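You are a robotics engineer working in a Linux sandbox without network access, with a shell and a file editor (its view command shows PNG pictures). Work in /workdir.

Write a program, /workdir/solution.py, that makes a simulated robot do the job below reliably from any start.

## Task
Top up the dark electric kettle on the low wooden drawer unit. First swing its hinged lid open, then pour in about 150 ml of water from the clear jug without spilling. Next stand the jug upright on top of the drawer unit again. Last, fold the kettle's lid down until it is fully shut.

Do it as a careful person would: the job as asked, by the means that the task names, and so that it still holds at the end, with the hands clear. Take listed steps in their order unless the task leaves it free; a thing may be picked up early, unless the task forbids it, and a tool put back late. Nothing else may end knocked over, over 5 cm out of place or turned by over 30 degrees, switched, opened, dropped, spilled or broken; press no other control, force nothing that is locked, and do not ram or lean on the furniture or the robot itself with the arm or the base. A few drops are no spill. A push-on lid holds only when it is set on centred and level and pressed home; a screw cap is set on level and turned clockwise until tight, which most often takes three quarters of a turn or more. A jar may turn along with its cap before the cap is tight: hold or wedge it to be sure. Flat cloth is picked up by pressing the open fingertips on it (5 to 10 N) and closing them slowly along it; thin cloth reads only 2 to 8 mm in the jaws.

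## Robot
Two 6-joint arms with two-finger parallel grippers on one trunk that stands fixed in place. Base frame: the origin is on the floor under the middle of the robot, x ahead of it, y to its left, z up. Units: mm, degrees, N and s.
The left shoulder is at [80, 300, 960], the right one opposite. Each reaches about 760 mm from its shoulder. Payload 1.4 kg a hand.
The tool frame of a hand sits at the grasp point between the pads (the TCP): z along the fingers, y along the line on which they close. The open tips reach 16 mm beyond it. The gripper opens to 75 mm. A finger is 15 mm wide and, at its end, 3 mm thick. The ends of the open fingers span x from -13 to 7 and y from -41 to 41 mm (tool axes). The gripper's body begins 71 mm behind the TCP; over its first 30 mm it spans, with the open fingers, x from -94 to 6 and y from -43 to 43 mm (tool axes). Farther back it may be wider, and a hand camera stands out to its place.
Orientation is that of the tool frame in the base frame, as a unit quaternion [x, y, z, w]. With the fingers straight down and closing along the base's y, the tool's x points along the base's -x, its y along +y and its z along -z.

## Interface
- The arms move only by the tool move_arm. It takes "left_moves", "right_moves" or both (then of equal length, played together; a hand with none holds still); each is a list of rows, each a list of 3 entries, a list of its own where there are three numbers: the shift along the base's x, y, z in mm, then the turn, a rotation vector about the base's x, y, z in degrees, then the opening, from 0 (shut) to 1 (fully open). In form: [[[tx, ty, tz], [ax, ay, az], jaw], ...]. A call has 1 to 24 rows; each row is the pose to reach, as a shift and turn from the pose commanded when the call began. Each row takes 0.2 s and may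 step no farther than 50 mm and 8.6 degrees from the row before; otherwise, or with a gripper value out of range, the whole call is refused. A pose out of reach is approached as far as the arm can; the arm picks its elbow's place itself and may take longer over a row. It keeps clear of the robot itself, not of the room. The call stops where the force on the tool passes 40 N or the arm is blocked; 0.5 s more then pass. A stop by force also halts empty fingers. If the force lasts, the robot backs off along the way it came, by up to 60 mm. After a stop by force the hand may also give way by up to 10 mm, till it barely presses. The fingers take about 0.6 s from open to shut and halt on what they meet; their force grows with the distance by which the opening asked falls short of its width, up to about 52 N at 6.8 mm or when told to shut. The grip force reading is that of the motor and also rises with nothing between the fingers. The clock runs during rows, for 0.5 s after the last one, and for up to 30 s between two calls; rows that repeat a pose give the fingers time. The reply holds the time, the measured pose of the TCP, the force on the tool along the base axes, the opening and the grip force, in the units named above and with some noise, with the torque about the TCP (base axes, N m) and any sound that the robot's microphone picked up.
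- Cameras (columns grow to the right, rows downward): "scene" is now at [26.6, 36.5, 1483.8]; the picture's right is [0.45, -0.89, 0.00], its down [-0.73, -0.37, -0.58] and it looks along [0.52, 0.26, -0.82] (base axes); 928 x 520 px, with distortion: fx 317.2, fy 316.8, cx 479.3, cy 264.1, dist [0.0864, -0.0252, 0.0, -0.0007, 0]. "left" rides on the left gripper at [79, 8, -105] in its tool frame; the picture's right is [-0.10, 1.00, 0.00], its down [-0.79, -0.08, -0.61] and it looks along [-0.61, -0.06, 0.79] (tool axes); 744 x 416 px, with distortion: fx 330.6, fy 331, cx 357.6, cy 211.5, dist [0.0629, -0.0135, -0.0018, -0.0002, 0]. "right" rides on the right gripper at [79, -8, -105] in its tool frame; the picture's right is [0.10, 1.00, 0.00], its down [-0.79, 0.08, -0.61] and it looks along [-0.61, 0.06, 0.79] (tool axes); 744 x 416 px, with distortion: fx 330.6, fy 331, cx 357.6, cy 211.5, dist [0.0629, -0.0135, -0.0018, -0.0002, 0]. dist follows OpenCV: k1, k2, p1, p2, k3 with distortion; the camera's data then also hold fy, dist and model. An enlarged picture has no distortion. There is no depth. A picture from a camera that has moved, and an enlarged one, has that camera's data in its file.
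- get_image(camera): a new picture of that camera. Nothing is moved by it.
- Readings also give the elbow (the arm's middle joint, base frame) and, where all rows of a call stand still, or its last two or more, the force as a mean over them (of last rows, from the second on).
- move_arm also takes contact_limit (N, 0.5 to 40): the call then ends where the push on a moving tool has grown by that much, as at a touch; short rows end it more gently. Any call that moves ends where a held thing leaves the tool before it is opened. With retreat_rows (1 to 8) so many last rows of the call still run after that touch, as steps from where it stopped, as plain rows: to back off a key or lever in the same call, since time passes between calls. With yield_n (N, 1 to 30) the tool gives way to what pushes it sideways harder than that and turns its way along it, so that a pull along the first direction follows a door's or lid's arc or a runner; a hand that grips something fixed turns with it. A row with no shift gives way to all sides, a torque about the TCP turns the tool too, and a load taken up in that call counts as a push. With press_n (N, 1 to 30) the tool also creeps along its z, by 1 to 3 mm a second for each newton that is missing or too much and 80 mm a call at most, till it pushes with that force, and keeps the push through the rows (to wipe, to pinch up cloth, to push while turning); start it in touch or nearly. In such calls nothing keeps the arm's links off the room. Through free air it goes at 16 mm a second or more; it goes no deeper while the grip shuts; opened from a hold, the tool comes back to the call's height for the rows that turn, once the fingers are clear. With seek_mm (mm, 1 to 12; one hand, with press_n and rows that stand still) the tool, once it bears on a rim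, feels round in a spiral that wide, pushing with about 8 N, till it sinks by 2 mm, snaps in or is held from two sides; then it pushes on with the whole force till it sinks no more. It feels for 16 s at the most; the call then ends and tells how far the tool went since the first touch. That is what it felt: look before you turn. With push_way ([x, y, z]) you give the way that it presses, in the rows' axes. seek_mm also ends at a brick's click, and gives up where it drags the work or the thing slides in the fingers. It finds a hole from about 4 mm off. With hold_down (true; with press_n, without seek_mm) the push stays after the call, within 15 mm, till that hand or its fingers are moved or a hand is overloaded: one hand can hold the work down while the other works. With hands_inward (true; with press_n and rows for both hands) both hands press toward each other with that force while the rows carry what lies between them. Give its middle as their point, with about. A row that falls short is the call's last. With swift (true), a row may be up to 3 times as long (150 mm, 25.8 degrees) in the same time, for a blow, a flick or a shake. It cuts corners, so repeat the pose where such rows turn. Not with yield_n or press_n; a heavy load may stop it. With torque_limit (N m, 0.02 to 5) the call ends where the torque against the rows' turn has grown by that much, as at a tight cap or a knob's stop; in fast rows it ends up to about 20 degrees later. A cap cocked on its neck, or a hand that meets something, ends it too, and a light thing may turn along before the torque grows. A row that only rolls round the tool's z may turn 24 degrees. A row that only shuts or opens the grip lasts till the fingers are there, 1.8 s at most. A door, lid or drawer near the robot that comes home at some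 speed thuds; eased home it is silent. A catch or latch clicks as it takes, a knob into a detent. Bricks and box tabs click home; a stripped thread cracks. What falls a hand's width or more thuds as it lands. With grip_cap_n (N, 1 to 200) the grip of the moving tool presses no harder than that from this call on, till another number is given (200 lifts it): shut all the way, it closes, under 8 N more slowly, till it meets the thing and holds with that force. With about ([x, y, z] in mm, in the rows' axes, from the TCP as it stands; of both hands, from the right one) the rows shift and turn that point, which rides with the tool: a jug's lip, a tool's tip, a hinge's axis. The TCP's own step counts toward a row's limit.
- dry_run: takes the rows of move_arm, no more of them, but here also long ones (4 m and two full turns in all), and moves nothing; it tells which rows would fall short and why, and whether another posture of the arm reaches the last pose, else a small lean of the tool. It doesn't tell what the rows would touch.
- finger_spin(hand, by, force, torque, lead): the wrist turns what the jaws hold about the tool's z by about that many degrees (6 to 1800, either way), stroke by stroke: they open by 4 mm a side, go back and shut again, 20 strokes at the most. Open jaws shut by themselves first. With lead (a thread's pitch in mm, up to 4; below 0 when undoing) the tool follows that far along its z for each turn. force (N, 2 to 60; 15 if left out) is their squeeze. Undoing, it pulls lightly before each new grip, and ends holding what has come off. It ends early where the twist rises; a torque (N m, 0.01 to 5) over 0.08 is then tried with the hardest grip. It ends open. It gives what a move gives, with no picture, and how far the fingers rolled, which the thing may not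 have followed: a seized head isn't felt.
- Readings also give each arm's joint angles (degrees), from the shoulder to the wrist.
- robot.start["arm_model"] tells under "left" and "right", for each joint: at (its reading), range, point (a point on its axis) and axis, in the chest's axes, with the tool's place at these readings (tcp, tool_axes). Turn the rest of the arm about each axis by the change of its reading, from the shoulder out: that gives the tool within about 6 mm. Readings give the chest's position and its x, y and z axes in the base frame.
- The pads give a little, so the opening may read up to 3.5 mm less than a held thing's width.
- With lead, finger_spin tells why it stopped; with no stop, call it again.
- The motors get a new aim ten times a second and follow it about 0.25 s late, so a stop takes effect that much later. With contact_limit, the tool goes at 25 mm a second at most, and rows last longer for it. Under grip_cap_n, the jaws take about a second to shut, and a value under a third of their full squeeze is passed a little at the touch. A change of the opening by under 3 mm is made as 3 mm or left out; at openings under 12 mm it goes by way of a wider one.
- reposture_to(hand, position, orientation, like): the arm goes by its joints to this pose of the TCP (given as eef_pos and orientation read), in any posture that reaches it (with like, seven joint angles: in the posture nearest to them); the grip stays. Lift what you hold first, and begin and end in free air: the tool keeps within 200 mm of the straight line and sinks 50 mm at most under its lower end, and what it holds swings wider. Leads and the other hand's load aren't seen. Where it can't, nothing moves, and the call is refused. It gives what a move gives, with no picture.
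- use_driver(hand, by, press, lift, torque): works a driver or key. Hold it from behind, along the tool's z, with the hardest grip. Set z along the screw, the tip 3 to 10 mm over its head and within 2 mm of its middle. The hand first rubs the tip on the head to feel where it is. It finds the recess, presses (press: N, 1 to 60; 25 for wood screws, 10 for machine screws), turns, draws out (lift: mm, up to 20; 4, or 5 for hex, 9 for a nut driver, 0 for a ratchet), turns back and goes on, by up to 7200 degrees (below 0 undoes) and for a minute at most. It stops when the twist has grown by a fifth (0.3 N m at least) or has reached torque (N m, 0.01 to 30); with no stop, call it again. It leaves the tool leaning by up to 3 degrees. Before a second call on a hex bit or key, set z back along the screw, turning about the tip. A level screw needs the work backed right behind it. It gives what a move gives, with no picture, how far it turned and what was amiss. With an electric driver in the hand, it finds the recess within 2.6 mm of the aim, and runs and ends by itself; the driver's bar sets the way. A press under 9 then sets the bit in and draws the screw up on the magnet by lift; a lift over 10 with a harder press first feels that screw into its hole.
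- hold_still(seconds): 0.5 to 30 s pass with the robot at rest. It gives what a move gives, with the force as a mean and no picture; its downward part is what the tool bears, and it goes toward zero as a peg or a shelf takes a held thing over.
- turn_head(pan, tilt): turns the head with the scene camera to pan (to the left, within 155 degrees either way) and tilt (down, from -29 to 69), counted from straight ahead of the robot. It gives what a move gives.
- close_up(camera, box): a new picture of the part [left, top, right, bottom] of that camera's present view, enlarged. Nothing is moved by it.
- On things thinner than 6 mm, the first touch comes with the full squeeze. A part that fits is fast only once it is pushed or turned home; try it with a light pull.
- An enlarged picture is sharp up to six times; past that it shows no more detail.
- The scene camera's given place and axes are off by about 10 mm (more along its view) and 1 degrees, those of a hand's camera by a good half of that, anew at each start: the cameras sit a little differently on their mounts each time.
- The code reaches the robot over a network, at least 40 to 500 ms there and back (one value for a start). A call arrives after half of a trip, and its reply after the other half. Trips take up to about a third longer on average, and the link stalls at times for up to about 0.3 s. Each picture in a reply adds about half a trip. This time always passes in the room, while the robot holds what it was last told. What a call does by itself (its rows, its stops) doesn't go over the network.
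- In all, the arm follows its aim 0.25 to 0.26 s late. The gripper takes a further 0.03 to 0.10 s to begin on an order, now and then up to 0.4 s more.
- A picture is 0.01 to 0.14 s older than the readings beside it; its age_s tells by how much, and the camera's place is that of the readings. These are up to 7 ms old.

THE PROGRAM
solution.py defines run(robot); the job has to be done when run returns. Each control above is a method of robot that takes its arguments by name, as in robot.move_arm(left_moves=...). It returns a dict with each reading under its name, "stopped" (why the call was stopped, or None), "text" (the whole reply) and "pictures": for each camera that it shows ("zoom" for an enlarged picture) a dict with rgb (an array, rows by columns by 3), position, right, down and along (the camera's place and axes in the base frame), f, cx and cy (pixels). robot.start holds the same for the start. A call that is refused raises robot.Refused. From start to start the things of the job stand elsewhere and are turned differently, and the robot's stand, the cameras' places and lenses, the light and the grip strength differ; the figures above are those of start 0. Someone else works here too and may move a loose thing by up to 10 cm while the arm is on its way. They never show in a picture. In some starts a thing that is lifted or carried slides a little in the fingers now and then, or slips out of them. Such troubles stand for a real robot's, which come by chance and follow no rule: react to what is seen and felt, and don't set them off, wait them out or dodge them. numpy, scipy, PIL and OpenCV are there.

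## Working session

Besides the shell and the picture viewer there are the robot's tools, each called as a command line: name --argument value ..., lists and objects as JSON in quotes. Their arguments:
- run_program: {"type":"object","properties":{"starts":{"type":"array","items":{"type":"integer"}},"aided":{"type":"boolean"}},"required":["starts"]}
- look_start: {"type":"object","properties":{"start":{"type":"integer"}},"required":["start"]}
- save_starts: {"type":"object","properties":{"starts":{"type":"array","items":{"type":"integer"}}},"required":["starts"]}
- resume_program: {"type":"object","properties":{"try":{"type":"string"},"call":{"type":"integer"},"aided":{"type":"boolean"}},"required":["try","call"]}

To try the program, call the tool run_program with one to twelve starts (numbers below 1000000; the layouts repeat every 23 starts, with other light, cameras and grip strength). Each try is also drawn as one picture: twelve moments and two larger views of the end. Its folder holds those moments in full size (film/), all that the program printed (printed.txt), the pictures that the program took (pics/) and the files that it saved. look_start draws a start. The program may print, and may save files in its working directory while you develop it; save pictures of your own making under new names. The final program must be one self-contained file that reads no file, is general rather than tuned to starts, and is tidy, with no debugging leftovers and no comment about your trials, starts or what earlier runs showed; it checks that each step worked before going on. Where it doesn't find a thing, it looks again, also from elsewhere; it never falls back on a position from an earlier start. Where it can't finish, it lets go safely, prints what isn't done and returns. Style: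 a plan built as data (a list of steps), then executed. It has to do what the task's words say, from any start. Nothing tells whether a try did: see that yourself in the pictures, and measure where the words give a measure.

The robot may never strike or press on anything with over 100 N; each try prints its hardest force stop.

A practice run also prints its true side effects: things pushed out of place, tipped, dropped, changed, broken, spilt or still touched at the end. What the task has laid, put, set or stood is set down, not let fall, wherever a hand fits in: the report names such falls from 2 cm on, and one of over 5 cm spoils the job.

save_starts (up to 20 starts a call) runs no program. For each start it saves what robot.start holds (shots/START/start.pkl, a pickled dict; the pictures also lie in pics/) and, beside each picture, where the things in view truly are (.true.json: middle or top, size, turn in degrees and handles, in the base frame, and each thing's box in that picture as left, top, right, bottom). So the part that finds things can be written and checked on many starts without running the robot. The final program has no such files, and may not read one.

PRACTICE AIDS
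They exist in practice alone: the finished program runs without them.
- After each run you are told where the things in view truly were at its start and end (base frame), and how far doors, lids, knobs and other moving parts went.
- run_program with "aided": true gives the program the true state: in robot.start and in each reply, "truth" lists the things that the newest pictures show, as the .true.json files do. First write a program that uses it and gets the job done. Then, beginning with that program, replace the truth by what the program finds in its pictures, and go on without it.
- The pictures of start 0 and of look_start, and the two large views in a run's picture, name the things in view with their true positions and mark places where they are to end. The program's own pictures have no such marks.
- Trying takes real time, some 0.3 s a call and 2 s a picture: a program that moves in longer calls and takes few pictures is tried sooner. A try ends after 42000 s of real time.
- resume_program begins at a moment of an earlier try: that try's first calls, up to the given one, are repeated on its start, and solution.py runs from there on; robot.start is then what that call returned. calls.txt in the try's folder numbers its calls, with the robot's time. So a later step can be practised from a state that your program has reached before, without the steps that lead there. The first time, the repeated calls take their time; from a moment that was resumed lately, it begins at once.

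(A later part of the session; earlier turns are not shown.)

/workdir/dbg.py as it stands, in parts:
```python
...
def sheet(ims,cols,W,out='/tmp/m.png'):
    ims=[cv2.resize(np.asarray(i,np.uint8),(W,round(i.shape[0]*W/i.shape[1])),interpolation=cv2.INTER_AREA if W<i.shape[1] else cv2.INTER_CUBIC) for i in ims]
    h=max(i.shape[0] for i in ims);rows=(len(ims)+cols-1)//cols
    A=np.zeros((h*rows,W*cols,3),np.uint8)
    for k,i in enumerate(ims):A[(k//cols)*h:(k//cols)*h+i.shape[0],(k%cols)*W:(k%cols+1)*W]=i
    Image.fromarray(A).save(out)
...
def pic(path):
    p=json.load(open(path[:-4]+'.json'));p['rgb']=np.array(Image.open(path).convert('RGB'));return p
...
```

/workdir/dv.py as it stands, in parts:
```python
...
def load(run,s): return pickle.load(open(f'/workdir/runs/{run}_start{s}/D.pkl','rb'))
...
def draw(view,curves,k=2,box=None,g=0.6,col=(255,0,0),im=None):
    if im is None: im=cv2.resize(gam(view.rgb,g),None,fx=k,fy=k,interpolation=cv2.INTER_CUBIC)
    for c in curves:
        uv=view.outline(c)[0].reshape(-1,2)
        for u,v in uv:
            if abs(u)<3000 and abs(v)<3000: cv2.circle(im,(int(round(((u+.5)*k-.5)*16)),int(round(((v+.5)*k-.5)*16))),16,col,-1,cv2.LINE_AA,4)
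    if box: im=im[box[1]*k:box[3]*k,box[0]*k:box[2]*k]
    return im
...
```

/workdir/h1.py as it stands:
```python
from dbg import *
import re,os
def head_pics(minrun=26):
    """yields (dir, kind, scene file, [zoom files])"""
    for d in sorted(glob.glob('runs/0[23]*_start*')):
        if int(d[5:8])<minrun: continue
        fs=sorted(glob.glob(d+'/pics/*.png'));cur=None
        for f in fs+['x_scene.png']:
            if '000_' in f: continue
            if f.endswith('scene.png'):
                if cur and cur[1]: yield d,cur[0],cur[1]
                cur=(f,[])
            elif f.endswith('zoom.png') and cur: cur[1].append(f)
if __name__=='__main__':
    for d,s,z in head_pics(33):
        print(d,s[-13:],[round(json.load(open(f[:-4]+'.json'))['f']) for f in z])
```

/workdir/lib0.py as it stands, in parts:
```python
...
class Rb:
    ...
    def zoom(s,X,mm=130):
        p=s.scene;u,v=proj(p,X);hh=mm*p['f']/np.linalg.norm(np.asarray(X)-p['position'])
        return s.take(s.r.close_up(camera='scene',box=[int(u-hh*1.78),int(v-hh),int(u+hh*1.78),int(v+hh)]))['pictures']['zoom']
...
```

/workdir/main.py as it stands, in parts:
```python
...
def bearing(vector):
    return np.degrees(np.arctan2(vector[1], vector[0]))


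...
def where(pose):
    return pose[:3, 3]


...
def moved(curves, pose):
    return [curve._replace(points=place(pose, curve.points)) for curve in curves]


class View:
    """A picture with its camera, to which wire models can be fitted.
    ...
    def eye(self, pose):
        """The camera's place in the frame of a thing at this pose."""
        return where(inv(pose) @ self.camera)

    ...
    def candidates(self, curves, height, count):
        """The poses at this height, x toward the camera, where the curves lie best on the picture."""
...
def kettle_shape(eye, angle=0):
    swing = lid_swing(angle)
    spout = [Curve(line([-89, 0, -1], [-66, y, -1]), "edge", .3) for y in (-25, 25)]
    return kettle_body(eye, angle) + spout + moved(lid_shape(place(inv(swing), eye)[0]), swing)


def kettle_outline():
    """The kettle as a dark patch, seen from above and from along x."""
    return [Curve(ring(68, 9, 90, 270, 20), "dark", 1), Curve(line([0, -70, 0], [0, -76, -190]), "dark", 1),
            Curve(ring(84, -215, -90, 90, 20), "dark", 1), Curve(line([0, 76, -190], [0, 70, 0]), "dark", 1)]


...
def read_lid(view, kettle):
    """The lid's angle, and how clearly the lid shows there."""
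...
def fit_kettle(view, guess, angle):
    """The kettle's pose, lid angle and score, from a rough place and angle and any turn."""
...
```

run_program --starts '[100,101,102,103,104,105,106,107,108,109,110,111]'

```text
start 100: the program ran to its end; ended at 263 s after 130 calls; force stops 0; side effects: none; picture: runs/035_start100/film.png
truly, at the start (base frame, mm): kettle lid middle [533.0, -17.0, 830.0], turned to -0.0 degrees (shut 0.0, open 85.0); water jug middle [413.0, 112.0, 660.0], turned -139.0 degrees; electric kettle middle [551.0, -32.0, 719.0], turned -40.0 degrees; pedestal top top [607.0, 49.0, 600.0], turned -45.0 degrees; tissue pack middle [590.0, 187.0, 761.0], turned -137.0 degrees; tissue pack middle [590.0, 187.0, 726.0], turned -133.0 degrees; tissue pack middle [590.0, 187.0, 691.0], turned -137.0 degrees; cup lid middle [700.0, -403.0, 894.0], turned -135.0 degrees; tissue pack middle [590.0, 187.0, 656.0], turned -133.0 degrees; clear tub middle [598.0, 202.0, 670.0], turned -135.0 degrees; takeaway cup middle [700.0, -403.0, 805.0], turned -135.0 degrees; tissue pack middle [590.0, 187.0, 621.0], turned -137.0 degrees; small card box middle [757.0, -304.0, 767.0], turned -105.0 degrees; pedestal key middle [550.0, -234.0, 538.0], turned -135.0 degrees; pedestal lock middle [565.0, -222.0, 538.0], turned to 90.0 degrees (shut 0.0, open 90.0); kettle switch middle [617.0, -88.0, 639.0], turned to 0.0 degrees (shut 0.0, open 14.0)
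truly, at the end (base frame, mm): kettle lid middle [534.0, -17.0, 830.0], turned to -0.0 degrees (shut 0.0, open 85.0); water jug middle [437.0, 87.0, 660.0], turned -138.0 degrees; electric kettle middle [550.0, -32.0, 719.0], turned -40.0 degrees; tissue pack middle [590.0, 187.0, 761.0], turned -137.0 degrees; tissue pack middle [590.0, 187.0, 726.0], turned -133.0 degrees; cup lid middle [700.0, -403.0, 894.0], turned -135.0 degrees; tissue pack middle [590.0, 187.0, 691.0], turned -137.0 degrees; takeaway cup middle [700.0, -403.0, 805.0], turned -135.0 degrees; tissue pack middle [590.0, 187.0, 656.0], turned -133.0 degrees; clear tub middle [598.0, 202.0, 670.0], turned -135.0 degrees; tissue pack middle [590.0, 187.0, 621.0], turned -137.0 degrees; small card box middle [757.0, -304.0, 767.0], turned -105.0 degrees
truly, parts that move: kettle lid turns from 0 (shut) to 85 (open) degrees: -0 at the start, -0 to 85 on the way, -0 at the end; pedestal lock turns from 0 (shut) to 90 (open) degrees: 90 at the start, 90 to 90 on the way, 90 at the end; kettle switch turns from 0 (shut) to 14 (open) degrees: 0 at the start, 0 to 0 on the way, 0 at the end; pedestal top drawer slides from 0 (shut) to 330 (open) mm: 0 at the start, 0 to 0 on the way, 0 at the end; desk lamp head turns from 0 (shut) to 60 (open) degrees: 48 at the start, 48 to 48 on the way, 48 at the end; desk lamp power button slides from 0 (shut) to 2 (open) mm: -0 at the start, -0 to -0 on the way, -0 at the end; pedestal middle drawer slides from 0 (shut) to 330 (open) mm: 0 at the start, 0 to 0 on the way, 0 at the end
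Done: about 145 ml poured, the jug stands, the lid is shut.

start 101: the program ran to its end; ended at 221 s after 138 calls; force stops 0; side effects: none; picture: runs/035_start101/film.png
truly, at the start (base frame, mm): kettle lid middle [533.0, -17.0, 830.0], turned to -0.0 degrees (shut 0.0, open 85.0); water jug middle [397.0, 99.0, 660.0], turned -142.0 degrees; electric kettle middle [551.0, -32.0, 719.0], turned -40.0 degrees; pedestal top top [607.0, 49.0, 600.0], turned -45.0 degrees; tissue pack middle [590.0, 187.0, 761.0], turned -137.0 degrees; tissue pack middle [590.0, 187.0, 726.0], turned -133.0 degrees; tissue pack middle [590.0, 187.0, 691.0], turned -137.0 degrees; tissue pack middle [590.0, 187.0, 656.0], turned -133.0 degrees; clear tub middle [598.0, 202.0, 670.0], turned -135.0 degrees; takeaway cup middle [700.0, -403.0, 805.0], turned -135.0 degrees; tissue pack middle [590.0, 187.0, 621.0], turned -137.0 degrees; small card box middle [757.0, -304.0, 767.0], turned -105.0 degrees; pedestal key middle [550.0, -234.0, 538.0], turned -135.0 degrees; kettle switch middle [617.0, -88.0, 639.0], turned to 0.0 degrees (shut 0.0, open 14.0); pedestal lock middle [565.0, -222.0, 538.0], turned to 90.0 degrees (shut 0.0, open 90.0); kettle base middle [534.0, -18.0, 611.0], turned -40.0 degrees
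truly, at the end (base frame, mm): kettle lid middle [534.0, -17.0, 830.0], turned to -0.0 degrees (shut 0.0, open 85.0); water jug middle [422.0, 77.0, 660.0], turned -134.0 degrees; electric kettle middle [550.0, -33.0, 719.0], turned -43.0 degrees; pedestal top top [607.0, 49.0, 600.0], turned -45.0 degrees; tissue pack middle [590.0, 187.0, 761.0], turned -137.0 degrees; tissue pack middle [590.0, 187.0, 726.0], turned -133.0 degrees; tissue pack middle [590.0, 187.0, 691.0], turned -137.0 degrees; cup lid middle [700.0, -403.0, 894.0], turned -135.0 degrees; takeaway cup middle [700.0, -403.0, 805.0], turned -135.0 degrees; tissue pack middle [590.0, 187.0, 656.0], turned -133.0 degrees; clear tub middle [598.0, 202.0, 670.0], turned -135.0 degrees; tissue pack middle [590.0, 187.0, 621.0], turned -137.0 degrees; small card box middle [757.0, -304.0, 767.0], turned -105.0 degrees; kettle switch middle [613.0, -92.0, 638.0], turned to 0.0 degrees (shut 0.0, open 14.0)
truly, parts that move: kettle lid turns from 0 (shut) to 85 (open) degrees: -0 at the start, -0 to 85 on the way, -0 at the end; kettle switch turns from 0 (shut) to 14 (open) degrees: 0 at the start, 0 to 0 on the way, 0 at the end; pedestal lock turns from 0 (shut) to 90 (open) degrees: 90 at the start, 90 to 90 on the way, 90 at the end; pedestal top drawer slides from 0 (shut) to 330 (open) mm: 0 at the start, 0 to 0 on the way, 0 at the end; desk lamp head turns from 0 (shut) to 60 (open) degrees: 48 at the start, 48 to 48 on the way, 48 at the end; desk lamp power button slides from 0 (shut) to 2 (open) mm: -0 at the start, -0 to -0 on the way, -0 at the end; pedestal middle drawer slides from 0 (shut) to 330 (open) mm: 0 at the start, 0 to 0 on the way, 0 at the end
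Done: about 152 ml poured, the jug stands, the lid is shut.

start 102: the program ran to its end; ended at 238 s after 132 calls; force stops 0; side effects: none; picture: runs/035_start102/film.png
truly, at the start (base frame, mm): kettle lid middle [533.0, -17.0, 830.0], turned to -0.0 degrees (shut 0.0, open 85.0); water jug middle [369.0, 54.0, 660.0], turned 39.0 degrees; electric kettle middle [551.0, -32.0, 719.0], turned -40.0 degrees; pedestal top top [607.0, 49.0, 600.0], turned -45.0 degrees; tissue pack middle [590.0, 187.0, 761.0], turned -137.0 degrees; tissue pack middle [590.0, 187.0, 726.0], turned -133.0 degrees; tissue pack middle [590.0, 187.0, 691.0], turned -137.0 degrees; cup lid middle [700.0, -403.0, 894.0], turned -135.0 degrees; tissue pack middle [590.0, 187.0, 656.0], turned -133.0 degrees; clear tub middle [598.0, 202.0, 670.0], turned -135.0 degrees; takeaway cup middle [700.0, -403.0, 805.0], turned -135.0 degrees; tissue pack middle [590.0, 187.0, 621.0], turned -137.0 degrees; small card box middle [757.0, -304.0, 767.0], turned -105.0 degrees; pedestal key middle [550.0, -234.0, 538.0], turned -135.0 degrees; pedestal lock middle [565.0, -222.0, 538.0], turned to 90.0 degrees (shut 0.0, open 90.0); kettle switch middle [617.0, -88.0, 639.0], turned to 0.0 degrees (shut 0.0, open 14.0)
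truly, at the end (base frame, mm): kettle lid middle [533.0, -16.0, 830.0], turned to -0.0 degrees (shut 0.0, open 85.0); water jug middle [389.0, 49.0, 660.0], turned 44.0 degrees; electric kettle middle [550.0, -32.0, 719.0], turned -41.0 degrees; tissue pack middle [590.0, 187.0, 761.0], turned -137.0 degrees; tissue pack middle [590.0, 187.0, 726.0], turned -133.0 degrees; tissue pack middle [590.0, 187.0, 691.0], turned -137.0 degrees; cup lid middle [700.0, -403.0, 894.0], turned -135.0 degrees; tissue pack middle [590.0, 187.0, 656.0], turned -133.0 degrees; clear tub middle [598.0, 202.0, 670.0], turned -135.0 degrees; takeaway cup middle [700.0, -403.0, 805.0], turned -135.0 degrees; tissue pack middle [590.0, 187.0, 621.0], turned -137.0 degrees; small card box middle [757.0, -304.0, 767.0], turned -105.0 degrees
truly, parts that move: kettle lid turns from 0 (shut) to 85 (open) degrees: -0 at the start, -0 to 85 on the way, -0 at the end; pedestal lock turns from 0 (shut) to 90 (open) degrees: 90 at the start, 90 to 90 on the way, 90 at the end; kettle switch turns from 0 (shut) to 14 (open) degrees: 0 at the start, 0 to 0 on the way, 0 at the end; pedestal top drawer slides from 0 (shut) to 330 (open) mm: 0 at the start, 0 to 0 on the way, 0 at the end; desk lamp head turns from 0 (shut) to 60 (open) degrees: 48 at the start, 48 to 48 on the way, 48 at the end; desk lamp power button slides from 0 (shut) to 2 (open) mm: -0 at the start, -0 to -0 on the way, -0 at the end; pedestal middle drawer slides from 0 (shut) to 330 (open) mm: 0 at the start, 0 to 0 on the way, 0 at the end
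Done: about 148 ml poured, the jug stands, the lid is shut.

start 103: the program ran to its end; ended at 386 s after 216 calls; force stops 0; side effects: none; picture: runs/035_start103/film.png
truly, at the start (base frame, mm): kettle lid middle [533.0, -17.0, 830.0], turned to -0.0 degrees (shut 0.0, open 85.0); water jug middle [390.0, 94.0, 660.0], turned 46.0 degrees; electric kettle middle [551.0, -32.0, 719.0], turned -40.0 degrees; pedestal top top [607.0, 49.0, 600.0], turned -45.0 degrees; tissue pack middle [590.0, 187.0, 761.0], turned -137.0 degrees; tissue pack middle [590.0, 187.0, 726.0], turned -133.0 degrees; tissue pack middle [590.0, 187.0, 691.0], turned -137.0 degrees; tissue pack middle [590.0, 187.0, 656.0], turned -133.0 degrees; cup lid middle [700.0, -403.0, 894.0], turned -135.0 degrees; clear tub middle [598.0, 202.0, 670.0], turned -135.0 degrees; takeaway cup middle [700.0, -403.0, 805.0], turned -135.0 degrees; tissue pack middle [590.0, 187.0, 621.0], turned -137.0 degrees; small card box middle [757.0, -304.0, 767.0], turned -105.0 degrees; pedestal key middle [550.0, -234.0, 538.0], turned -135.0 degrees; pedestal lock middle [565.0, -222.0, 538.0], turned to 90.0 degrees (shut 0.0, open 90.0); kettle base middle [534.0, -18.0, 611.0], turned -40.0 degrees
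truly, at the end (base frame, mm): kettle lid middle [532.0, -17.0, 830.0], turned to -0.0 degrees (shut 0.0, open 85.0); water jug middle [435.0, 137.0, 660.0], turned 69.0 degrees; electric kettle middle [550.0, -32.0, 719.0], turned -42.0 degrees; tissue pack middle [591.0, 187.0, 761.0], turned -137.0 degrees; tissue pack middle [591.0, 187.0, 726.0], turned -133.0 degrees; tissue pack middle [591.0, 187.0, 691.0], turned -137.0 degrees; cup lid middle [700.0, -403.0, 894.0], turned -135.0 degrees; tissue pack middle [591.0, 187.0, 656.0], turned -133.0 degrees; takeaway cup middle [700.0, -403.0, 805.0], turned -135.0 degrees; clear tub middle [598.0, 201.0, 670.0], turned -135.0 degrees; tissue pack middle [591.0, 187.0, 621.0], turned -137.0 degrees; small card box middle [757.0, -304.0, 767.0], turned -105.0 degrees; kettle switch middle [615.0, -91.0, 639.0], turned to 0.0 degrees (shut 0.0, open 14.0)
truly, parts that move: kettle lid turns from 0 (shut) to 85 (open) degrees: -0 at the start, -0 to 84.8 on the way, -0 at the end; pedestal lock turns from 0 (shut) to 90 (open) degrees: 90 at the start, 90 to 90 on the way, 90 at the end; pedestal top drawer slides from 0 (shut) to 330 (open) mm: 0 at the start, 0 to 0 on the way, 0 at the end; desk lamp head turns from 0 (shut) to 60 (open) degrees: 48 at the start, 48 to 48 on the way, 48 at the end; desk lamp power button slides from 0 (shut) to 2 (open) mm: -0 at the start, -0 to -0 on the way, -0 at the end; pedestal middle drawer slides from 0 (shut) to 330 (open) mm: 0 at the start, 0 to 0 on the way, 0 at the end; kettle switch turns from 0 (shut) to 14 (open) degrees: 0 at the start, 0 to 0 on the way, 0 at the end
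Setback: the fingers missed the lid's knob.
Setback: the fingers missed the lid's knob.
Setback: the left arm was stopped: stopped in row 6 (left hand): the held thing left the tool; the commanded pose is now the measured one.
Setback: the left arm was stopped: stopped in row 10 (left hand): the held thing left the tool; the commanded pose is now the measured one.
Done: about 157 ml poured, the jug stands, the lid is shut.

start 104: the program ran to its end; ended at 254 s after 130 calls; force stops 0; side effects: none; picture: runs/035_start104/film.png
truly, at the start (base frame, mm): kettle lid middle [533.0, -17.0, 830.0], turned to -0.0 degrees (shut 0.0, open 85.0); water jug middle [422.0, 113.0, 660.0], turned 47.0 degrees; electric kettle middle [551.0, -32.0, 719.0], turned -40.0 degrees; pedestal top top [607.0, 49.0, 600.0], turned -45.0 degrees; tissue pack middle [590.0, 187.0, 761.0], turned -137.0 degrees; tissue pack middle [590.0, 187.0, 726.0], turned -133.0 degrees; tissue pack middle [590.0, 187.0, 691.0], turned -137.0 degrees; cup lid middle [700.0, -403.0, 894.0], turned -135.0 degrees; tissue pack middle [590.0, 187.0, 656.0], turned -133.0 degrees; clear tub middle [598.0, 202.0, 670.0], turned -135.0 degrees; takeaway cup middle [700.0, -403.0, 805.0], turned -135.0 degrees; tissue pack middle [590.0, 187.0, 621.0], turned -137.0 degrees; small card box middle [757.0, -304.0, 767.0], turned -105.0 degrees; pedestal key middle [550.0, -234.0, 538.0], turned -135.0 degrees; pedestal lock middle [565.0, -222.0, 538.0], turned to 90.0 degrees (shut 0.0, open 90.0); kettle switch middle [617.0, -88.0, 639.0], turned to 0.0 degrees (shut 0.0, open 14.0)
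truly, at the end (base frame, mm): kettle lid middle [534.0, -17.0, 830.0], turned to -0.0 degrees (shut 0.0, open 85.0); water jug middle [441.0, 101.0, 660.0], turned 47.0 degrees; electric kettle middle [550.0, -32.0, 719.0], turned -40.0 degrees; pedestal top top [607.0, 49.0, 600.0], turned -45.0 degrees; tissue pack middle [590.0, 187.0, 761.0], turned -137.0 degrees; tissue pack middle [590.0, 187.0, 726.0], turned -133.0 degrees; tissue pack middle [590.0, 187.0, 691.0], turned -137.0 degrees; cup lid middle [700.0, -403.0, 894.0], turned -135.0 degrees; tissue pack middle [590.0, 187.0, 656.0], turned -133.0 degrees; clear tub middle [598.0, 202.0, 670.0], turned -135.0 degrees; takeaway cup middle [700.0, -403.0, 805.0], turned -135.0 degrees; tissue pack middle [590.0, 187.0, 621.0], turned -137.0 degrees; small card box middle [757.0, -304.0, 767.0], turned -105.0 degrees
truly, parts that move: kettle lid turns from 0 (shut) to 85 (open) degrees: -0 at the start, -0 to 85 on the way, -0 at the end; pedestal lock turns from 0 (shut) to 90 (open) degrees: 90 at the start, 90 to 90 on the way, 90 at the end; kettle switch turns from 0 (shut) to 14 (open) degrees: 0 at the start, 0 to 0 on the way, 0 at the end; pedestal top drawer slides from 0 (shut) to 330 (open) mm: 0 at the start, 0 to 0 on the way, 0 at the end; desk lamp head turns from 0 (shut) to 60 (open) degrees: 48 at the start, 48 to 48 on the way, 48 at the end; desk lamp power button slides from 0 (shut) to 2 (open) mm: -0 at the start, -0 to -0 on the way, -0 at the end; pedestal middle drawer slides from 0 (shut) to 330 (open) mm: 0 at the start, 0 to 0 on the way, 0 at the end
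Done: about 146 ml poured, the jug stands, the lid is shut.

start 105: the program ran to its end; ended at 215 s after 128 calls; force stops 0; side effects: none; picture: runs/035_start105/film.png
truly, at the start (base frame, mm): kettle lid middle [533.0, -17.0, 830.0], turned to -0.0 degrees (shut 0.0, open 85.0); water jug middle [417.0, 96.0, 660.0], turned 48.0 degrees; electric kettle middle [551.0, -32.0, 719.0], turned -40.0 degrees; pedestal top top [607.0, 49.0, 600.0], turned -45.0 degrees; tissue pack middle [590.0, 187.0, 761.0], turned -137.0 degrees; tissue pack middle [590.0, 187.0, 726.0], turned -133.0 degrees; tissue pack middle [590.0, 187.0, 691.0], turned -137.0 degrees; cup lid middle [700.0, -403.0, 894.0], turned -135.0 degrees; tissue pack middle [590.0, 187.0, 656.0], turned -133.0 degrees; clear tub middle [598.0, 202.0, 670.0], turned -135.0 degrees; takeaway cup middle [700.0, -403.0, 805.0], turned -135.0 degrees; tissue pack middle [590.0, 187.0, 621.0], turned -137.0 degrees; small card box middle [757.0, -304.0, 767.0], turned -105.0 degrees; pedestal key middle [550.0, -234.0, 538.0], turned -135.0 degrees; kettle switch middle [617.0, -88.0, 639.0], turned to 0.0 degrees (shut 0.0, open 14.0); pedestal lock middle [565.0, -222.0, 538.0], turned to 90.0 degrees (shut 0.0, open 90.0)
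truly, at the end (base frame, mm): kettle lid middle [533.0, -16.0, 830.0], turned to -0.0 degrees (shut 0.0, open 85.0); water jug middle [428.0, 87.0, 660.0], turned 48.0 degrees; electric kettle middle [550.0, -32.0, 719.0], turned -42.0 degrees; tissue pack middle [590.0, 187.0, 761.0], turned -137.0 degrees; tissue pack middle [590.0, 187.0, 726.0], turned -133.0 degrees; tissue pack middle [590.0, 187.0, 691.0], turned -137.0 degrees; cup lid middle [700.0, -403.0, 894.0], turned -135.0 degrees; tissue pack middle [590.0, 187.0, 656.0], turned -133.0 degrees; clear tub middle [598.0, 202.0, 670.0], turned -135.0 degrees; takeaway cup middle [700.0, -403.0, 805.0], turned -135.0 degrees; tissue pack middle [590.0, 187.0, 621.0], turned -137.0 degrees; small card box middle [757.0, -304.0, 767.0], turned -105.0 degrees
truly, parts that move: kettle lid turns from 0 (shut) to 85 (open) degrees: -0 at the start, -0 to 85 on the way, -0 at the end; kettle switch turns from 0 (shut) to 14 (open) degrees: 0 at the start, 0 to 0 on the way, 0 at the end; pedestal lock turns from 0 (shut) to 90 (open) degrees: 90 at the start, 90 to 90 on the way, 90 at the end; pedestal top drawer slides from 0 (shut) to 330 (open) mm: 0 at the start, 0 to 0 on the way, 0 at the end; desk lamp head turns from 0 (shut) to 60 (open) degrees: 48 at the start, 48 to 48 on the way, 48 at the end; desk lamp power button slides from 0 (shut) to 2 (open) mm: -0 at the start, -0 to -0 on the way, -0 at the end; pedestal middle drawer slides from 0 (shut) to 330 (open) mm: 0 at the start, 0 to 0 on the way, 0 at the end
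Done: about 157 ml poured, the jug stands, the lid is shut.

start 106: the program ran to its end; ended at 250 s after 139 calls; force stops 0; side effects: none; picture: runs/035_start106/film.png
truly, at the start (base frame, mm): kettle lid middle [533.0, -17.0, 830.0], turned to -0.0 degrees (shut 0.0, open 85.0); water jug middle [386.0, 78.0, 660.0], turned -128.0 degrees; electric kettle middle [551.0, -32.0, 719.0], turned -40.0 degrees; pedestal top top [607.0, 49.0, 600.0], turned -45.0 degrees; tissue pack middle [590.0, 187.0, 761.0], turned -137.0 degrees; tissue pack middle [590.0, 187.0, 726.0], turned -133.0 degrees; tissue pack middle [590.0, 187.0, 691.0], turned -137.0 degrees; cup lid middle [700.0, -403.0, 894.0], turned -135.0 degrees; tissue pack middle [590.0, 187.0, 656.0], turned -133.0 degrees; clear tub middle [598.0, 202.0, 670.0], turned -135.0 degrees; takeaway cup middle [700.0, -403.0, 805.0], turned -135.0 degrees; tissue pack middle [590.0, 187.0, 621.0], turned -137.0 degrees; small card box middle [757.0, -304.0, 767.0], turned -105.0 degrees; pedestal key middle [550.0, -234.0, 538.0], turned -135.0 degrees; pedestal lock middle [565.0, -222.0, 538.0], turned to 90.0 degrees (shut 0.0, open 90.0); kettle switch middle [617.0, -88.0, 639.0], turned to 0.0 degrees (shut 0.0, open 14.0)
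truly, at the end (base frame, mm): kettle lid middle [534.0, -17.0, 830.0], turned to -0.0 degrees (shut 0.0, open 85.0); water jug middle [416.0, 62.0, 660.0], turned -121.0 degrees; electric kettle middle [550.0, -32.0, 719.0], turned -41.0 degrees; tissue pack middle [590.0, 187.0, 761.0], turned -137.0 degrees; tissue pack middle [590.0, 187.0, 726.0], turned -133.0 degrees; cup lid middle [700.0, -403.0, 894.0], turned -135.0 degrees; tissue pack middle [590.0, 187.0, 691.0], turned -137.0 degrees; takeaway cup middle [700.0, -403.0, 805.0], turned -135.0 degrees; tissue pack middle [590.0, 187.0, 656.0], turned -133.0 degrees; clear tub middle [598.0, 202.0, 670.0], turned -135.0 degrees; tissue pack middle [590.0, 187.0, 621.0], turned -137.0 degrees; small card box middle [757.0, -304.0, 767.0], turned -105.0 degrees
truly, parts that move: kettle lid turns from 0 (shut) to 85 (open) degrees: -0 at the start, -0 to 85 on the way, -0 at the end; pedestal lock turns from 0 (shut) to 90 (open) degrees: 90 at the start, 90 to 90 on the way, 90 at the end; kettle switch turns from 0 (shut) to 14 (open) degrees: 0 at the start, 0 to 0 on the way, 0 at the end; pedestal top drawer slides from 0 (shut) to 330 (open) mm: 0 at the start, 0 to 0 on the way, 0 at the end; desk lamp head turns from 0 (shut) to 60 (open) degrees: 48 at the start, 48 to 48 on the way, 48 at the end; desk lamp power button slides from 0 (shut) to 2 (open) mm: -0 at the start, -0 to -0 on the way, -0 at the end; pedestal middle drawer slides from 0 (shut) to 330 (open) mm: 0 at the start, 0 to 0 on the way, 0 at the end
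Done: about 160 ml poured, the jug stands, the lid is shut.

start 107: the program ran to its end; ended at 231 s after 144 calls; force stops 0; side effects: none; picture: runs/035_start107/film.png
truly, at the start (base frame, mm): kettle lid middle [533.0, -17.0, 830.0], turned to -0.0 degrees (shut 0.0, open 85.0); water jug middle [357.0, 42.0, 660.0], turned 45.0 degrees; electric kettle middle [551.0, -32.0, 719.0], turned -40.0 degrees; pedestal top top [607.0, 49.0, 600.0], turned -45.0 degrees; tissue pack middle [590.0, 187.0, 761.0], turned -137.0 degrees; tissue pack middle [590.0, 187.0, 726.0], turned -133.0 degrees; tissue pack middle [590.0, 187.0, 691.0], turned -137.0 degrees; tissue pack middle [590.0, 187.0, 656.0], turned -133.0 degrees; cup lid middle [700.0, -403.0, 894.0], turned -135.0 degrees; clear tub middle [598.0, 202.0, 670.0], turned -135.0 degrees; takeaway cup middle [700.0, -403.0, 805.0], turned -135.0 degrees; tissue pack middle [590.0, 187.0, 621.0], turned -137.0 degrees; small card box middle [757.0, -304.0, 767.0], turned -105.0 degrees; pedestal key middle [550.0, -234.0, 538.0], turned -135.0 degrees; kettle switch middle [617.0, -88.0, 639.0], turned to 0.0 degrees (shut 0.0, open 14.0); pedestal lock middle [565.0, -222.0, 538.0], turned to 90.0 degrees (shut 0.0, open 90.0)
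truly, at the end (base frame, mm): kettle lid middle [533.0, -16.0, 830.0], turned to -0.0 degrees (shut 0.0, open 85.0); water jug middle [380.0, 42.0, 660.0], turned 50.0 degrees; electric kettle middle [551.0, -32.0, 719.0], turned -40.0 degrees; tissue pack middle [590.0, 187.0, 761.0], turned -137.0 degrees; tissue pack middle [590.0, 187.0, 726.0], turned -133.0 degrees; tissue pack middle [590.0, 187.0, 691.0], turned -137.0 degrees; cup lid middle [700.0, -403.0, 894.0], turned -135.0 degrees; tissue pack middle [590.0, 187.0, 656.0], turned -133.0 degrees; clear tub middle [598.0, 202.0, 670.0], turned -135.0 degrees; takeaway cup middle [700.0, -403.0, 805.0], turned -135.0 degrees; tissue pack middle [590.0, 187.0, 621.0], turned -137.0 degrees; small card box middle [757.0, -304.0, 767.0], turned -105.0 degrees
truly, parts that move: kettle lid turns from 0 (shut) to 85 (open) degrees: -0 at the start, -0 to 85 on the way, -0 at the end; kettle switch turns from 0 (shut) to 14 (open) degrees: 0 at the start, 0 to 0 on the way, 0 at the end; pedestal lock turns from 0 (shut) to 90 (open) degrees: 90 at the start, 90 to 90 on the way, 90 at the end; pedestal top drawer slides from 0 (shut) to 330 (open) mm: 0 at the start, 0 to 0 on the way, 0 at the end; desk lamp head turns from 0 (shut) to 60 (open) degrees: 48 at the start, 48 to 48 on the way, 48 at the end; desk lamp power button slides from 0 (shut) to 2 (open) mm: -0 at the start, -0 to -0 on the way, -0 at the end; pedestal middle drawer slides from 0 (shut) to 330 (open) mm: 0 at the start, 0 to 0 on the way, 0 at the end
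Done: about 149 ml poured, the jug stands, the lid is shut.

start 108: the program ran to its end; ended at 207 s after 134 calls; force stops 0; side effects: none; picture: runs/035_start108/film.png
truly, at the start (base frame, mm): kettle lid middle [533.0, -17.0, 830.0], turned to -0.0 degrees (shut 0.0, open 85.0); water jug middle [354.0, 45.0, 660.0], turned -134.0 degrees; electric kettle middle [551.0, -32.0, 719.0], turned -40.0 degrees; pedestal top top [607.0, 49.0, 600.0], turned -45.0 degrees; tissue pack middle [590.0, 187.0, 761.0], turned -137.0 degrees; tissue pack middle [590.0, 187.0, 726.0], turned -133.0 degrees; tissue pack middle [590.0, 187.0, 691.0], turned -137.0 degrees; tissue pack middle [590.0, 187.0, 656.0], turned -133.0 degrees; cup lid middle [700.0, -403.0, 894.0], turned -135.0 degrees; clear tub middle [598.0, 202.0, 670.0], turned -135.0 degrees; takeaway cup middle [700.0, -403.0, 805.0], turned -135.0 degrees; tissue pack middle [590.0, 187.0, 621.0], turned -137.0 degrees; small card box middle [757.0, -304.0, 767.0], turned -105.0 degrees; pedestal key middle [550.0, -234.0, 538.0], turned -135.0 degrees; kettle switch middle [617.0, -88.0, 639.0], turned to 0.0 degrees (shut 0.0, open 14.0); pedestal lock middle [565.0, -222.0, 538.0], turned to 90.0 degrees (shut 0.0, open 90.0)
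truly, at the end (base frame, mm): kettle lid middle [533.0, -17.0, 830.0], turned to -0.0 degrees (shut 0.0, open 85.0); water jug middle [381.0, 33.0, 660.0], turned -131.0 degrees; electric kettle middle [550.0, -33.0, 719.0], turned -42.0 degrees; tissue pack middle [590.0, 187.0, 761.0], turned -137.0 degrees; tissue pack middle [590.0, 187.0, 726.0], turned -133.0 degrees; cup lid middle [700.0, -403.0, 894.0], turned -135.0 degrees; tissue pack middle [590.0, 187.0, 691.0], turned -137.0 degrees; takeaway cup middle [700.0, -403.0, 805.0], turned -135.0 degrees; tissue pack middle [590.0, 187.0, 656.0], turned -133.0 degrees; clear tub middle [598.0, 202.0, 670.0], turned -135.0 degrees; tissue pack middle [590.0, 187.0, 621.0], turned -137.0 degrees; small card box middle [757.0, -304.0, 767.0], turned -105.0 degrees; kettle switch middle [614.0, -92.0, 638.0], turned to 0.0 degrees (shut 0.0, open 14.0); pedestal key middle [550.0, -234.0, 538.0], turned -135.0 degrees
truly, parts that move: kettle lid turns from 0 (shut) to 85 (open) degrees: -0 at the start, -0 to 85 on the way, -0 at the end; kettle switch turns from 0 (shut) to 14 (open) degrees: 0 at the start, 0 to 0 on the way, 0 at the end; pedestal lock turns from 0 (shut) to 90 (open) degrees: 90 at the start, 90 to 90 on the way, 90 at the end; pedestal top drawer slides from 0 (shut) to 330 (open) mm: 0 at the start, 0 to 0 on the way, 0 at the end; desk lamp head turns from 0 (shut) to 60 (open) degrees: 48 at the start, 48 to 48 on the way, 48 at the end; desk lamp power button slides from 0 (shut) to 2 (open) mm: -0 at the start, -0 to -0 on the way, -0 at the end; pedestal middle drawer slides from 0 (shut) to 330 (open) mm: 0 at the start, 0 to 0 on the way, 0 at the end
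Done: about 144 ml poured, the jug stands, the lid is shut.

start 109: the program ran to its end; ended at 223 s after 132 calls; force stops 0; side effects: none; picture: runs/035_start109/film.png
truly, at the start (base frame, mm): kettle lid middle [568.0, 19.0, 830.0], turned to -0.0 degrees (shut 0.0, open 85.0); water jug middle [420.0, 109.0, 660.0], turned -145.0 degrees; electric kettle middle [586.0, 4.0, 719.0], turned -40.0 degrees; pedestal top top [643.0, 84.0, 600.0], turned -45.0 degrees; tissue pack middle [626.0, 223.0, 761.0], turned -137.0 degrees; tissue pack middle [626.0, 223.0, 726.0], turned -133.0 degrees; tissue pack middle [626.0, 223.0, 691.0], turned -137.0 degrees; tissue pack middle [626.0, 223.0, 656.0], turned -133.0 degrees; clear tub middle [633.0, 237.0, 670.0], turned -135.0 degrees; cup lid middle [735.0, -368.0, 894.0], turned -135.0 degrees; takeaway cup middle [735.0, -368.0, 805.0], turned -135.0 degrees; pedestal key middle [586.0, -199.0, 538.0], turned -135.0 degrees; small card box middle [792.0, -269.0, 767.0], turned -105.0 degrees; pedestal lock middle [601.0, -187.0, 538.0], turned to 90.0 degrees (shut 0.0, open 90.0); kettle base middle [569.0, 18.0, 611.0], turned -40.0 degrees; kettle switch middle [653.0, -52.0, 639.0], turned to 0.0 degrees (shut 0.0, open 14.0)
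truly, at the end (base frame, mm): kettle lid middle [568.0, 20.0, 830.0], turned to -0.0 degrees (shut 0.0, open 85.0); water jug middle [438.0, 96.0, 660.0], turned -145.0 degrees; electric kettle middle [586.0, 3.0, 719.0], turned -41.0 degrees; pedestal top top [643.0, 84.0, 600.0], turned -45.0 degrees; tissue pack middle [626.0, 223.0, 761.0], turned -137.0 degrees; tissue pack middle [626.0, 223.0, 726.0], turned -133.0 degrees; tissue pack middle [626.0, 223.0, 691.0], turned -137.0 degrees; cup lid middle [735.0, -368.0, 894.0], turned -135.0 degrees; tissue pack middle [626.0, 223.0, 656.0], turned -133.0 degrees; clear tub middle [633.0, 237.0, 670.0], turned -135.0 degrees; takeaway cup middle [735.0, -368.0, 805.0], turned -135.0 degrees; tissue pack middle [626.0, 223.0, 621.0], turned -137.0 degrees
truly, parts that move: kettle lid turns from 0 (shut) to 85 (open) degrees: -0 at the start, -0 to 85 on the way, -0 at the end; pedestal lock turns from 0 (shut) to 90 (open) degrees: 90 at the start, 90 to 90 on the way, 90 at the end; kettle switch turns from 0 (shut) to 14 (open) degrees: 0 at the start, 0 to 0 on the way, 0 at the end; pedestal top drawer slides from 0 (shut) to 330 (open) mm: 0 at the start, 0 to 0 on the way, 0 at the end; desk lamp head turns from 0 (shut) to 60 (open) degrees: 48 at the start, 48 to 48 on the way, 48 at the end; desk lamp power button slides from 0 (shut) to 2 (open) mm: -0 at the start, -0 to -0 on the way, -0 at the end; pedestal middle drawer slides from 0 (shut) to 330 (open) mm: 0 at the start, 0 to 0 on the way, 0 at the end
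Done: about 157 ml poured, the jug stands, the lid is shut.

start 110: the program ran to its end; ended at 261 s after 145 calls; force stops 0; side effects: spilled 5 ml or g; something was spilt; picture: runs/035_start110/film.png
truly, at the start (base frame, mm): kettle lid middle [533.0, -17.0, 830.0], turned to -0.0 degrees (shut 0.0, open 85.0); water jug middle [383.0, 76.0, 660.0], turned -143.0 degrees; electric kettle middle [551.0, -32.0, 719.0], turned -40.0 degrees; pedestal top top [607.0, 49.0, 600.0], turned -45.0 degrees; tissue pack middle [590.0, 187.0, 761.0], turned -137.0 degrees; tissue pack middle [590.0, 187.0, 726.0], turned -133.0 degrees; tissue pack middle [590.0, 187.0, 691.0], turned -137.0 degrees; tissue pack middle [590.0, 187.0, 656.0], turned -133.0 degrees; clear tub middle [598.0, 202.0, 670.0], turned -135.0 degrees; cup lid middle [700.0, -403.0, 894.0], turned -135.0 degrees; takeaway cup middle [700.0, -403.0, 805.0], turned -135.0 degrees; tissue pack middle [590.0, 187.0, 621.0], turned -137.0 degrees; small card box middle [757.0, -304.0, 767.0], turned -105.0 degrees; pedestal key middle [550.0, -234.0, 538.0], turned -135.0 degrees; kettle switch middle [617.0, -88.0, 639.0], turned to 0.0 degrees (shut 0.0, open 14.0); pedestal lock middle [565.0, -222.0, 538.0], turned to 90.0 degrees (shut 0.0, open 90.0)
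truly, at the end (base frame, mm): kettle lid middle [534.0, -17.0, 830.0], turned to -0.0 degrees (shut 0.0, open 85.0); water jug middle [422.0, 127.0, 660.0], turned 154.0 degrees; electric kettle middle [551.0, -31.0, 719.0], turned -38.0 degrees; tissue pack middle [590.0, 187.0, 761.0], turned -137.0 degrees; tissue pack middle [590.0, 187.0, 726.0], turned -133.0 degrees; tissue pack middle [590.0, 187.0, 691.0], turned -137.0 degrees; cup lid middle [700.0, -403.0, 894.0], turned -135.0 degrees; tissue pack middle [590.0, 187.0, 656.0], turned -133.0 degrees; clear tub middle [598.0, 202.0, 670.0], turned -135.0 degrees; takeaway cup middle [700.0, -403.0, 805.0], turned -135.0 degrees; tissue pack middle [590.0, 187.0, 621.0], turned -137.0 degrees; small card box middle [757.0, -304.0, 767.0], turned -105.0 degrees
truly, parts that move: kettle lid turns from 0 (shut) to 85 (open) degrees: -0 at the start, -0 to 85 on the way, -0 at the end; kettle switch turns from 0 (shut) to 14 (open) degrees: 0 at the start, 0 to 0 on the way, 0 at the end; pedestal lock turns from 0 (shut) to 90 (open) degrees: 90 at the start, 90 to 90 on the way, 90 at the end; pedestal top drawer slides from 0 (shut) to 330 (open) mm: 0 at the start, 0 to 0 on the way, 0 at the end; desk lamp head turns from 0 (shut) to 60 (open) degrees: 48 at the start, 48 to 48 on the way, 48 at the end; desk lamp power button slides from 0 (shut) to 2 (open) mm: -0 at the start, -0 to -0 on the way, -0 at the end; pedestal middle drawer slides from 0 (shut) to 330 (open) mm: 0 at the start, 0 to 0 on the way, 0 at the end
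Setback: the left arm was stopped: stopped in row 7 (left hand): the held thing left the tool; the commanded pose is now the measured one.
Done: about 146 ml poured, the jug stands, the lid is shut.

start 111: the program ran to its end; ended at 277 s after 155 calls; force stops 0; side effects: none; picture: runs/035_start111/film.png
truly, at the start (base frame, mm): kettle lid middle [603.0, -17.0, 830.0], turned to -0.0 degrees (shut 0.0, open 85.0); water jug middle [441.0, 64.0, 660.0], turned -136.0 degrees; electric kettle middle [621.0, -32.0, 719.0], turned -40.0 degrees; tissue pack middle [661.0, 187.0, 761.0], turned -137.0 degrees; tissue pack middle [661.0, 187.0, 726.0], turned -133.0 degrees; tissue pack middle [661.0, 187.0, 691.0], turned -137.0 degrees; tissue pack middle [661.0, 187.0, 656.0], turned -133.0 degrees; clear tub middle [668.0, 202.0, 670.0], turned -135.0 degrees; cup lid middle [771.0, -403.0, 894.0], turned -135.0 degrees; takeaway cup middle [771.0, -403.0, 805.0], turned -135.0 degrees; pedestal key middle [621.0, -234.0, 538.0], turned -135.0 degrees; pedestal lock middle [636.0, -222.0, 538.0], turned to 90.0 degrees (shut 0.0, open 90.0); kettle base middle [605.0, -18.0, 611.0], turned -40.0 degrees; small card box middle [827.0, -304.0, 767.0], turned -105.0 degrees
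truly, at the end (base frame, mm): kettle lid middle [643.0, -48.0, 895.0], turned to 76.4 degrees (shut 0.0, open 85.0); water jug middle [462.0, 49.0, 660.0], turned -132.0 degrees; electric kettle middle [622.0, -31.0, 720.0], turned -38.0 degrees; tissue pack middle [661.0, 187.0, 761.0], turned -137.0 degrees; tissue pack middle [661.0, 187.0, 726.0], turned -133.0 degrees; cup lid middle [771.0, -403.0, 894.0], turned -135.0 degrees; tissue pack middle [661.0, 187.0, 691.0], turned -137.0 degrees; takeaway cup middle [771.0, -403.0, 805.0], turned -135.0 degrees; tissue pack middle [661.0, 187.0, 656.0], turned -133.0 degrees
truly, parts that move: kettle lid turns from 0 (shut) to 85 (open) degrees: -0 at the start, -0 to 85 on the way, 76.4 at the end; pedestal lock turns from 0 (shut) to 90 (open) degrees: 90 at the start, 90 to 90 on the way, 90 at the end; pedestal top drawer slides from 0 (shut) to 330 (open) mm: 0 at the start, 0 to 0 on the way, 0 at the end; desk lamp head turns from 0 (shut) to 60 (open) degrees: 48 at the start, 48 to 48 on the way, 48 at the end; desk lamp power button slides from 0 (shut) to 2 (open) mm: -0 at the start, -0 to -0 on the way, -0 at the end; pedestal middle drawer slides from 0 (shut) to 330 (open) mm: 0 at the start, 0 to 0 on the way, 0 at the end
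Setback: the fingers missed the lid's knob.
Stopped, as the kettle is nowhere to be seen. Not done: shut the lid.
```

```bash
cd /workdir; for s in 103 110 111; do echo "$s:" $(ls runs/035_start$s/pics | grep png | sed 's/.png//' | tr '\n' ' '); done; ls runs/035_start111; python - <<'E'
from dbg import *
fs=sorted(glob.glob('runs/035_start111/pics/*right.png'))[-2:]+sorted(glob.glob('runs/035_start111/pics/*zoom.png'))[-12::3]+sorted(glob.glob('runs/035_start103/pics/*right.png'))[2:8]
print(fs)
sheet([np.array(Image.open(f).convert('RGB')) for f in fs],3,520)
E
```

```text
103: 000_left 000_right 000_scene 002_scene 003_zoom 006_left 007_left 010_left 014_right 015_right 018_right 035_scene 036_zoom 039_left 041_left 044_right 046_right 061_scene 062_zoom 065_left 067_left 070_right 072_right 115_scene 116_zoom 118_scene 119_zoom 120_zoom 123_left 125_left 132_left 134_left 141_scene 142_zoom 143_zoom 146_left 151_left 154_left 156_left 163_scene 164_zoom 165_zoom 168_left 170_left 174_left 176_left 178_left 180_scene 181_zoom 184_left 189_left 196_left 202_left 206_left 208_left 219_scene 220_zoom 221_zoom 223_scene 224_zoom 227_right 229_right 249_scene 250_zoom
110: 000_left 000_right 000_scene 002_scene 003_zoom 006_left 007_left 010_left 013_right 014_right 019_right 059_scene 060_zoom 062_scene 063_zoom 064_zoom 068_left 070_left 074_left 077_left 084_scene 085_zoom 086_zoom 089_left 092_left 096_left 098_left 101_left 103_scene 104_zoom 109_left 111_left 118_left 126_left 129_left 131_left 143_scene 144_zoom 145_zoom 147_scene 148_zoom 150_right 152_right 173_scene 174_zoom
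111: 000_left 000_right 000_scene 002_scene 003_zoom 006_left 007_left 009_left 012_right 013_right 015_right 060_scene 061_zoom 063_scene 064_zoom 065_zoom 070_left 072_left 076_left 079_left 081_left 084_scene 085_zoom 086_zoom 087_zoom 090_scene 091_zoom 092_zoom 093_zoom 096_scene 097_zoom 101_left 105_left 113_left 121_left 123_left 126_left 137_scene 138_zoom 139_zoom 141_scene 142_zoom 144_right 151_right 165_scene 166_zoom 167_zoom 168_zoom 170_scene 171_zoom 172_zoom 173_zoom 175_scene 176_zoom 177_zoom 178_zoom 180_scene 181_zoom 182_zoom 183_zoom
calls.txt
film
film.png
pics
printed.txt
solution.py
['runs/035_start111/pics/144_right.png', 'runs/035_start111/pics/151_right.png', 'runs/035_start111/pics/166_zoom.png', 'runs/035_start111/pics/171_zoom.png', 'runs/035_start111/pics/176_zoom.png', 'runs/035_start111/pics/181_zoom.png', 'runs/035_start103/pics/015_right.png', 'runs/035_start103/pics/018_right.png', 'runs/035_start103/pics/044_right.png', 'runs/035_start103/pics/046_right.png', 'runs/035_start103/pics/070_right.png', 'runs/035_start103/pics/072_right.png']
```

View /tmp/m.png

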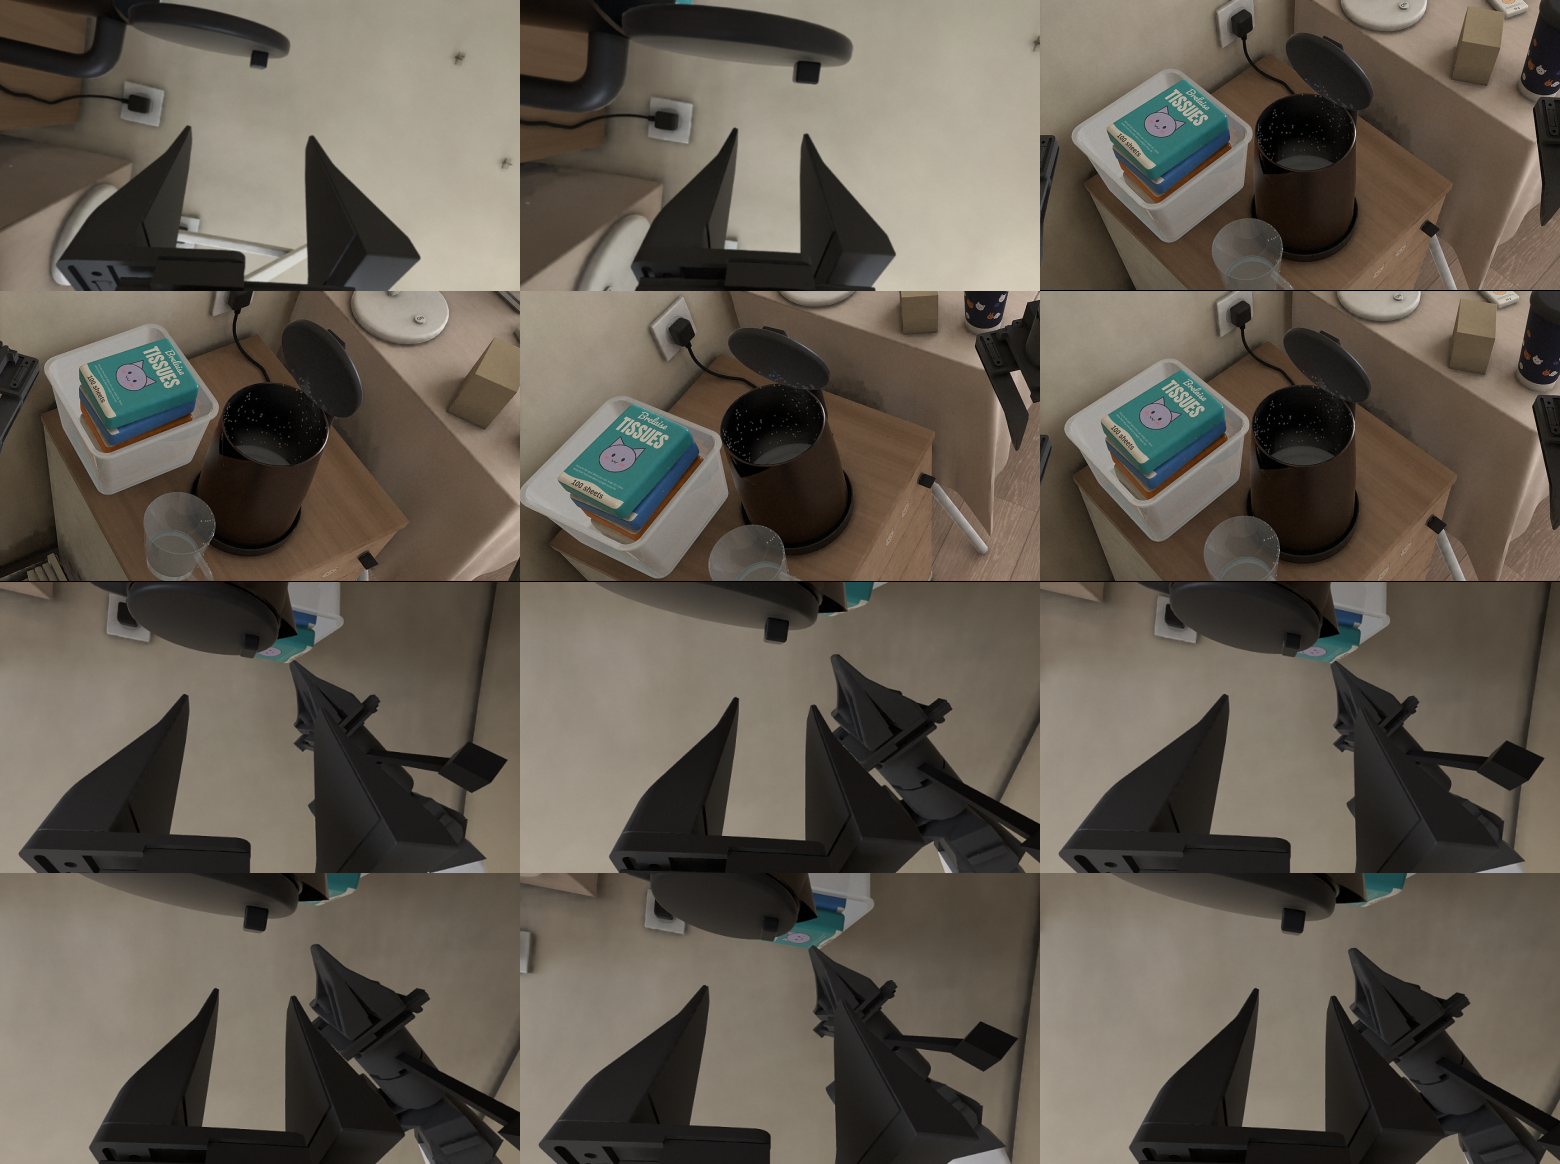

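```bash
cd /workdir && cat > h8.py <<'E'
from h1 import *
ims=[]
for d,s,z in head_pics(35):
    if not d.endswith('111') or not 1100<json.load(open(z[0][:-4]+'.json'))['f']<1400: continue
    sv=View(pic(s));v=View(pic(z[0]));g=next(sv.candidates(kettle_outline(),822,3));o=[]
    for ang in (0,85):
        K,A,sc=fit_kettle(v,g,ang);o.append('%.0f y%.0f %.2f lid %.2f'%(A,bearing(K[:3,0]),sc,read_lid(v,K)[1]))
    print(s[-13:],*o,where(K),sep=' | ');ims.append(draw(v,moved(kettle_shape(v.eye(K),A),K),2,(280,20,680,500)))
sheet(ims[2:4]+ims[6:8],4,390)
E
python h8.py; cat main.py dev.py > solution.py
```

```text
002_scene.png | 0 y-38 0.45 lid 0.45 | 90 y-30 0.27 lid 0.19 | [605.9 -11.7 796.4]
060_scene.png | 0 y175 0.28 lid 0.28 | 82 y-39 0.46 lid 0.48 | [612.4 -12.1 780.6]
096_scene.png | 0 y176 0.27 lid 0.28 | 82 y-39 0.43 lid 0.44 | [615.8 -18.3 782.5]
141_scene.png | 0 y176 0.24 lid 0.24 | 83 y-39 0.43 lid 0.43 | [611.3 -12.  782.3]
165_scene.png | -0 y-177 0.27 lid 0.27 | 72 y-34 0.34 lid 0.29 | [606.5 -10.3 786.8]
170_scene.png | 0 y-178 0.26 lid 0.26 | 72 y-34 0.37 lid 0.34 | [601.8  -7.  784.1]
175_scene.png | 0 y-179 0.28 lid 0.29 | 72 y-35 0.32 lid 0.27 | [609.4 -16.9 789. ]
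180_scene.png | -0 y-178 0.27 lid 0.27 | 72 y-35 0.34 lid 0.30 | [618.6 -11.6 790.5]
```

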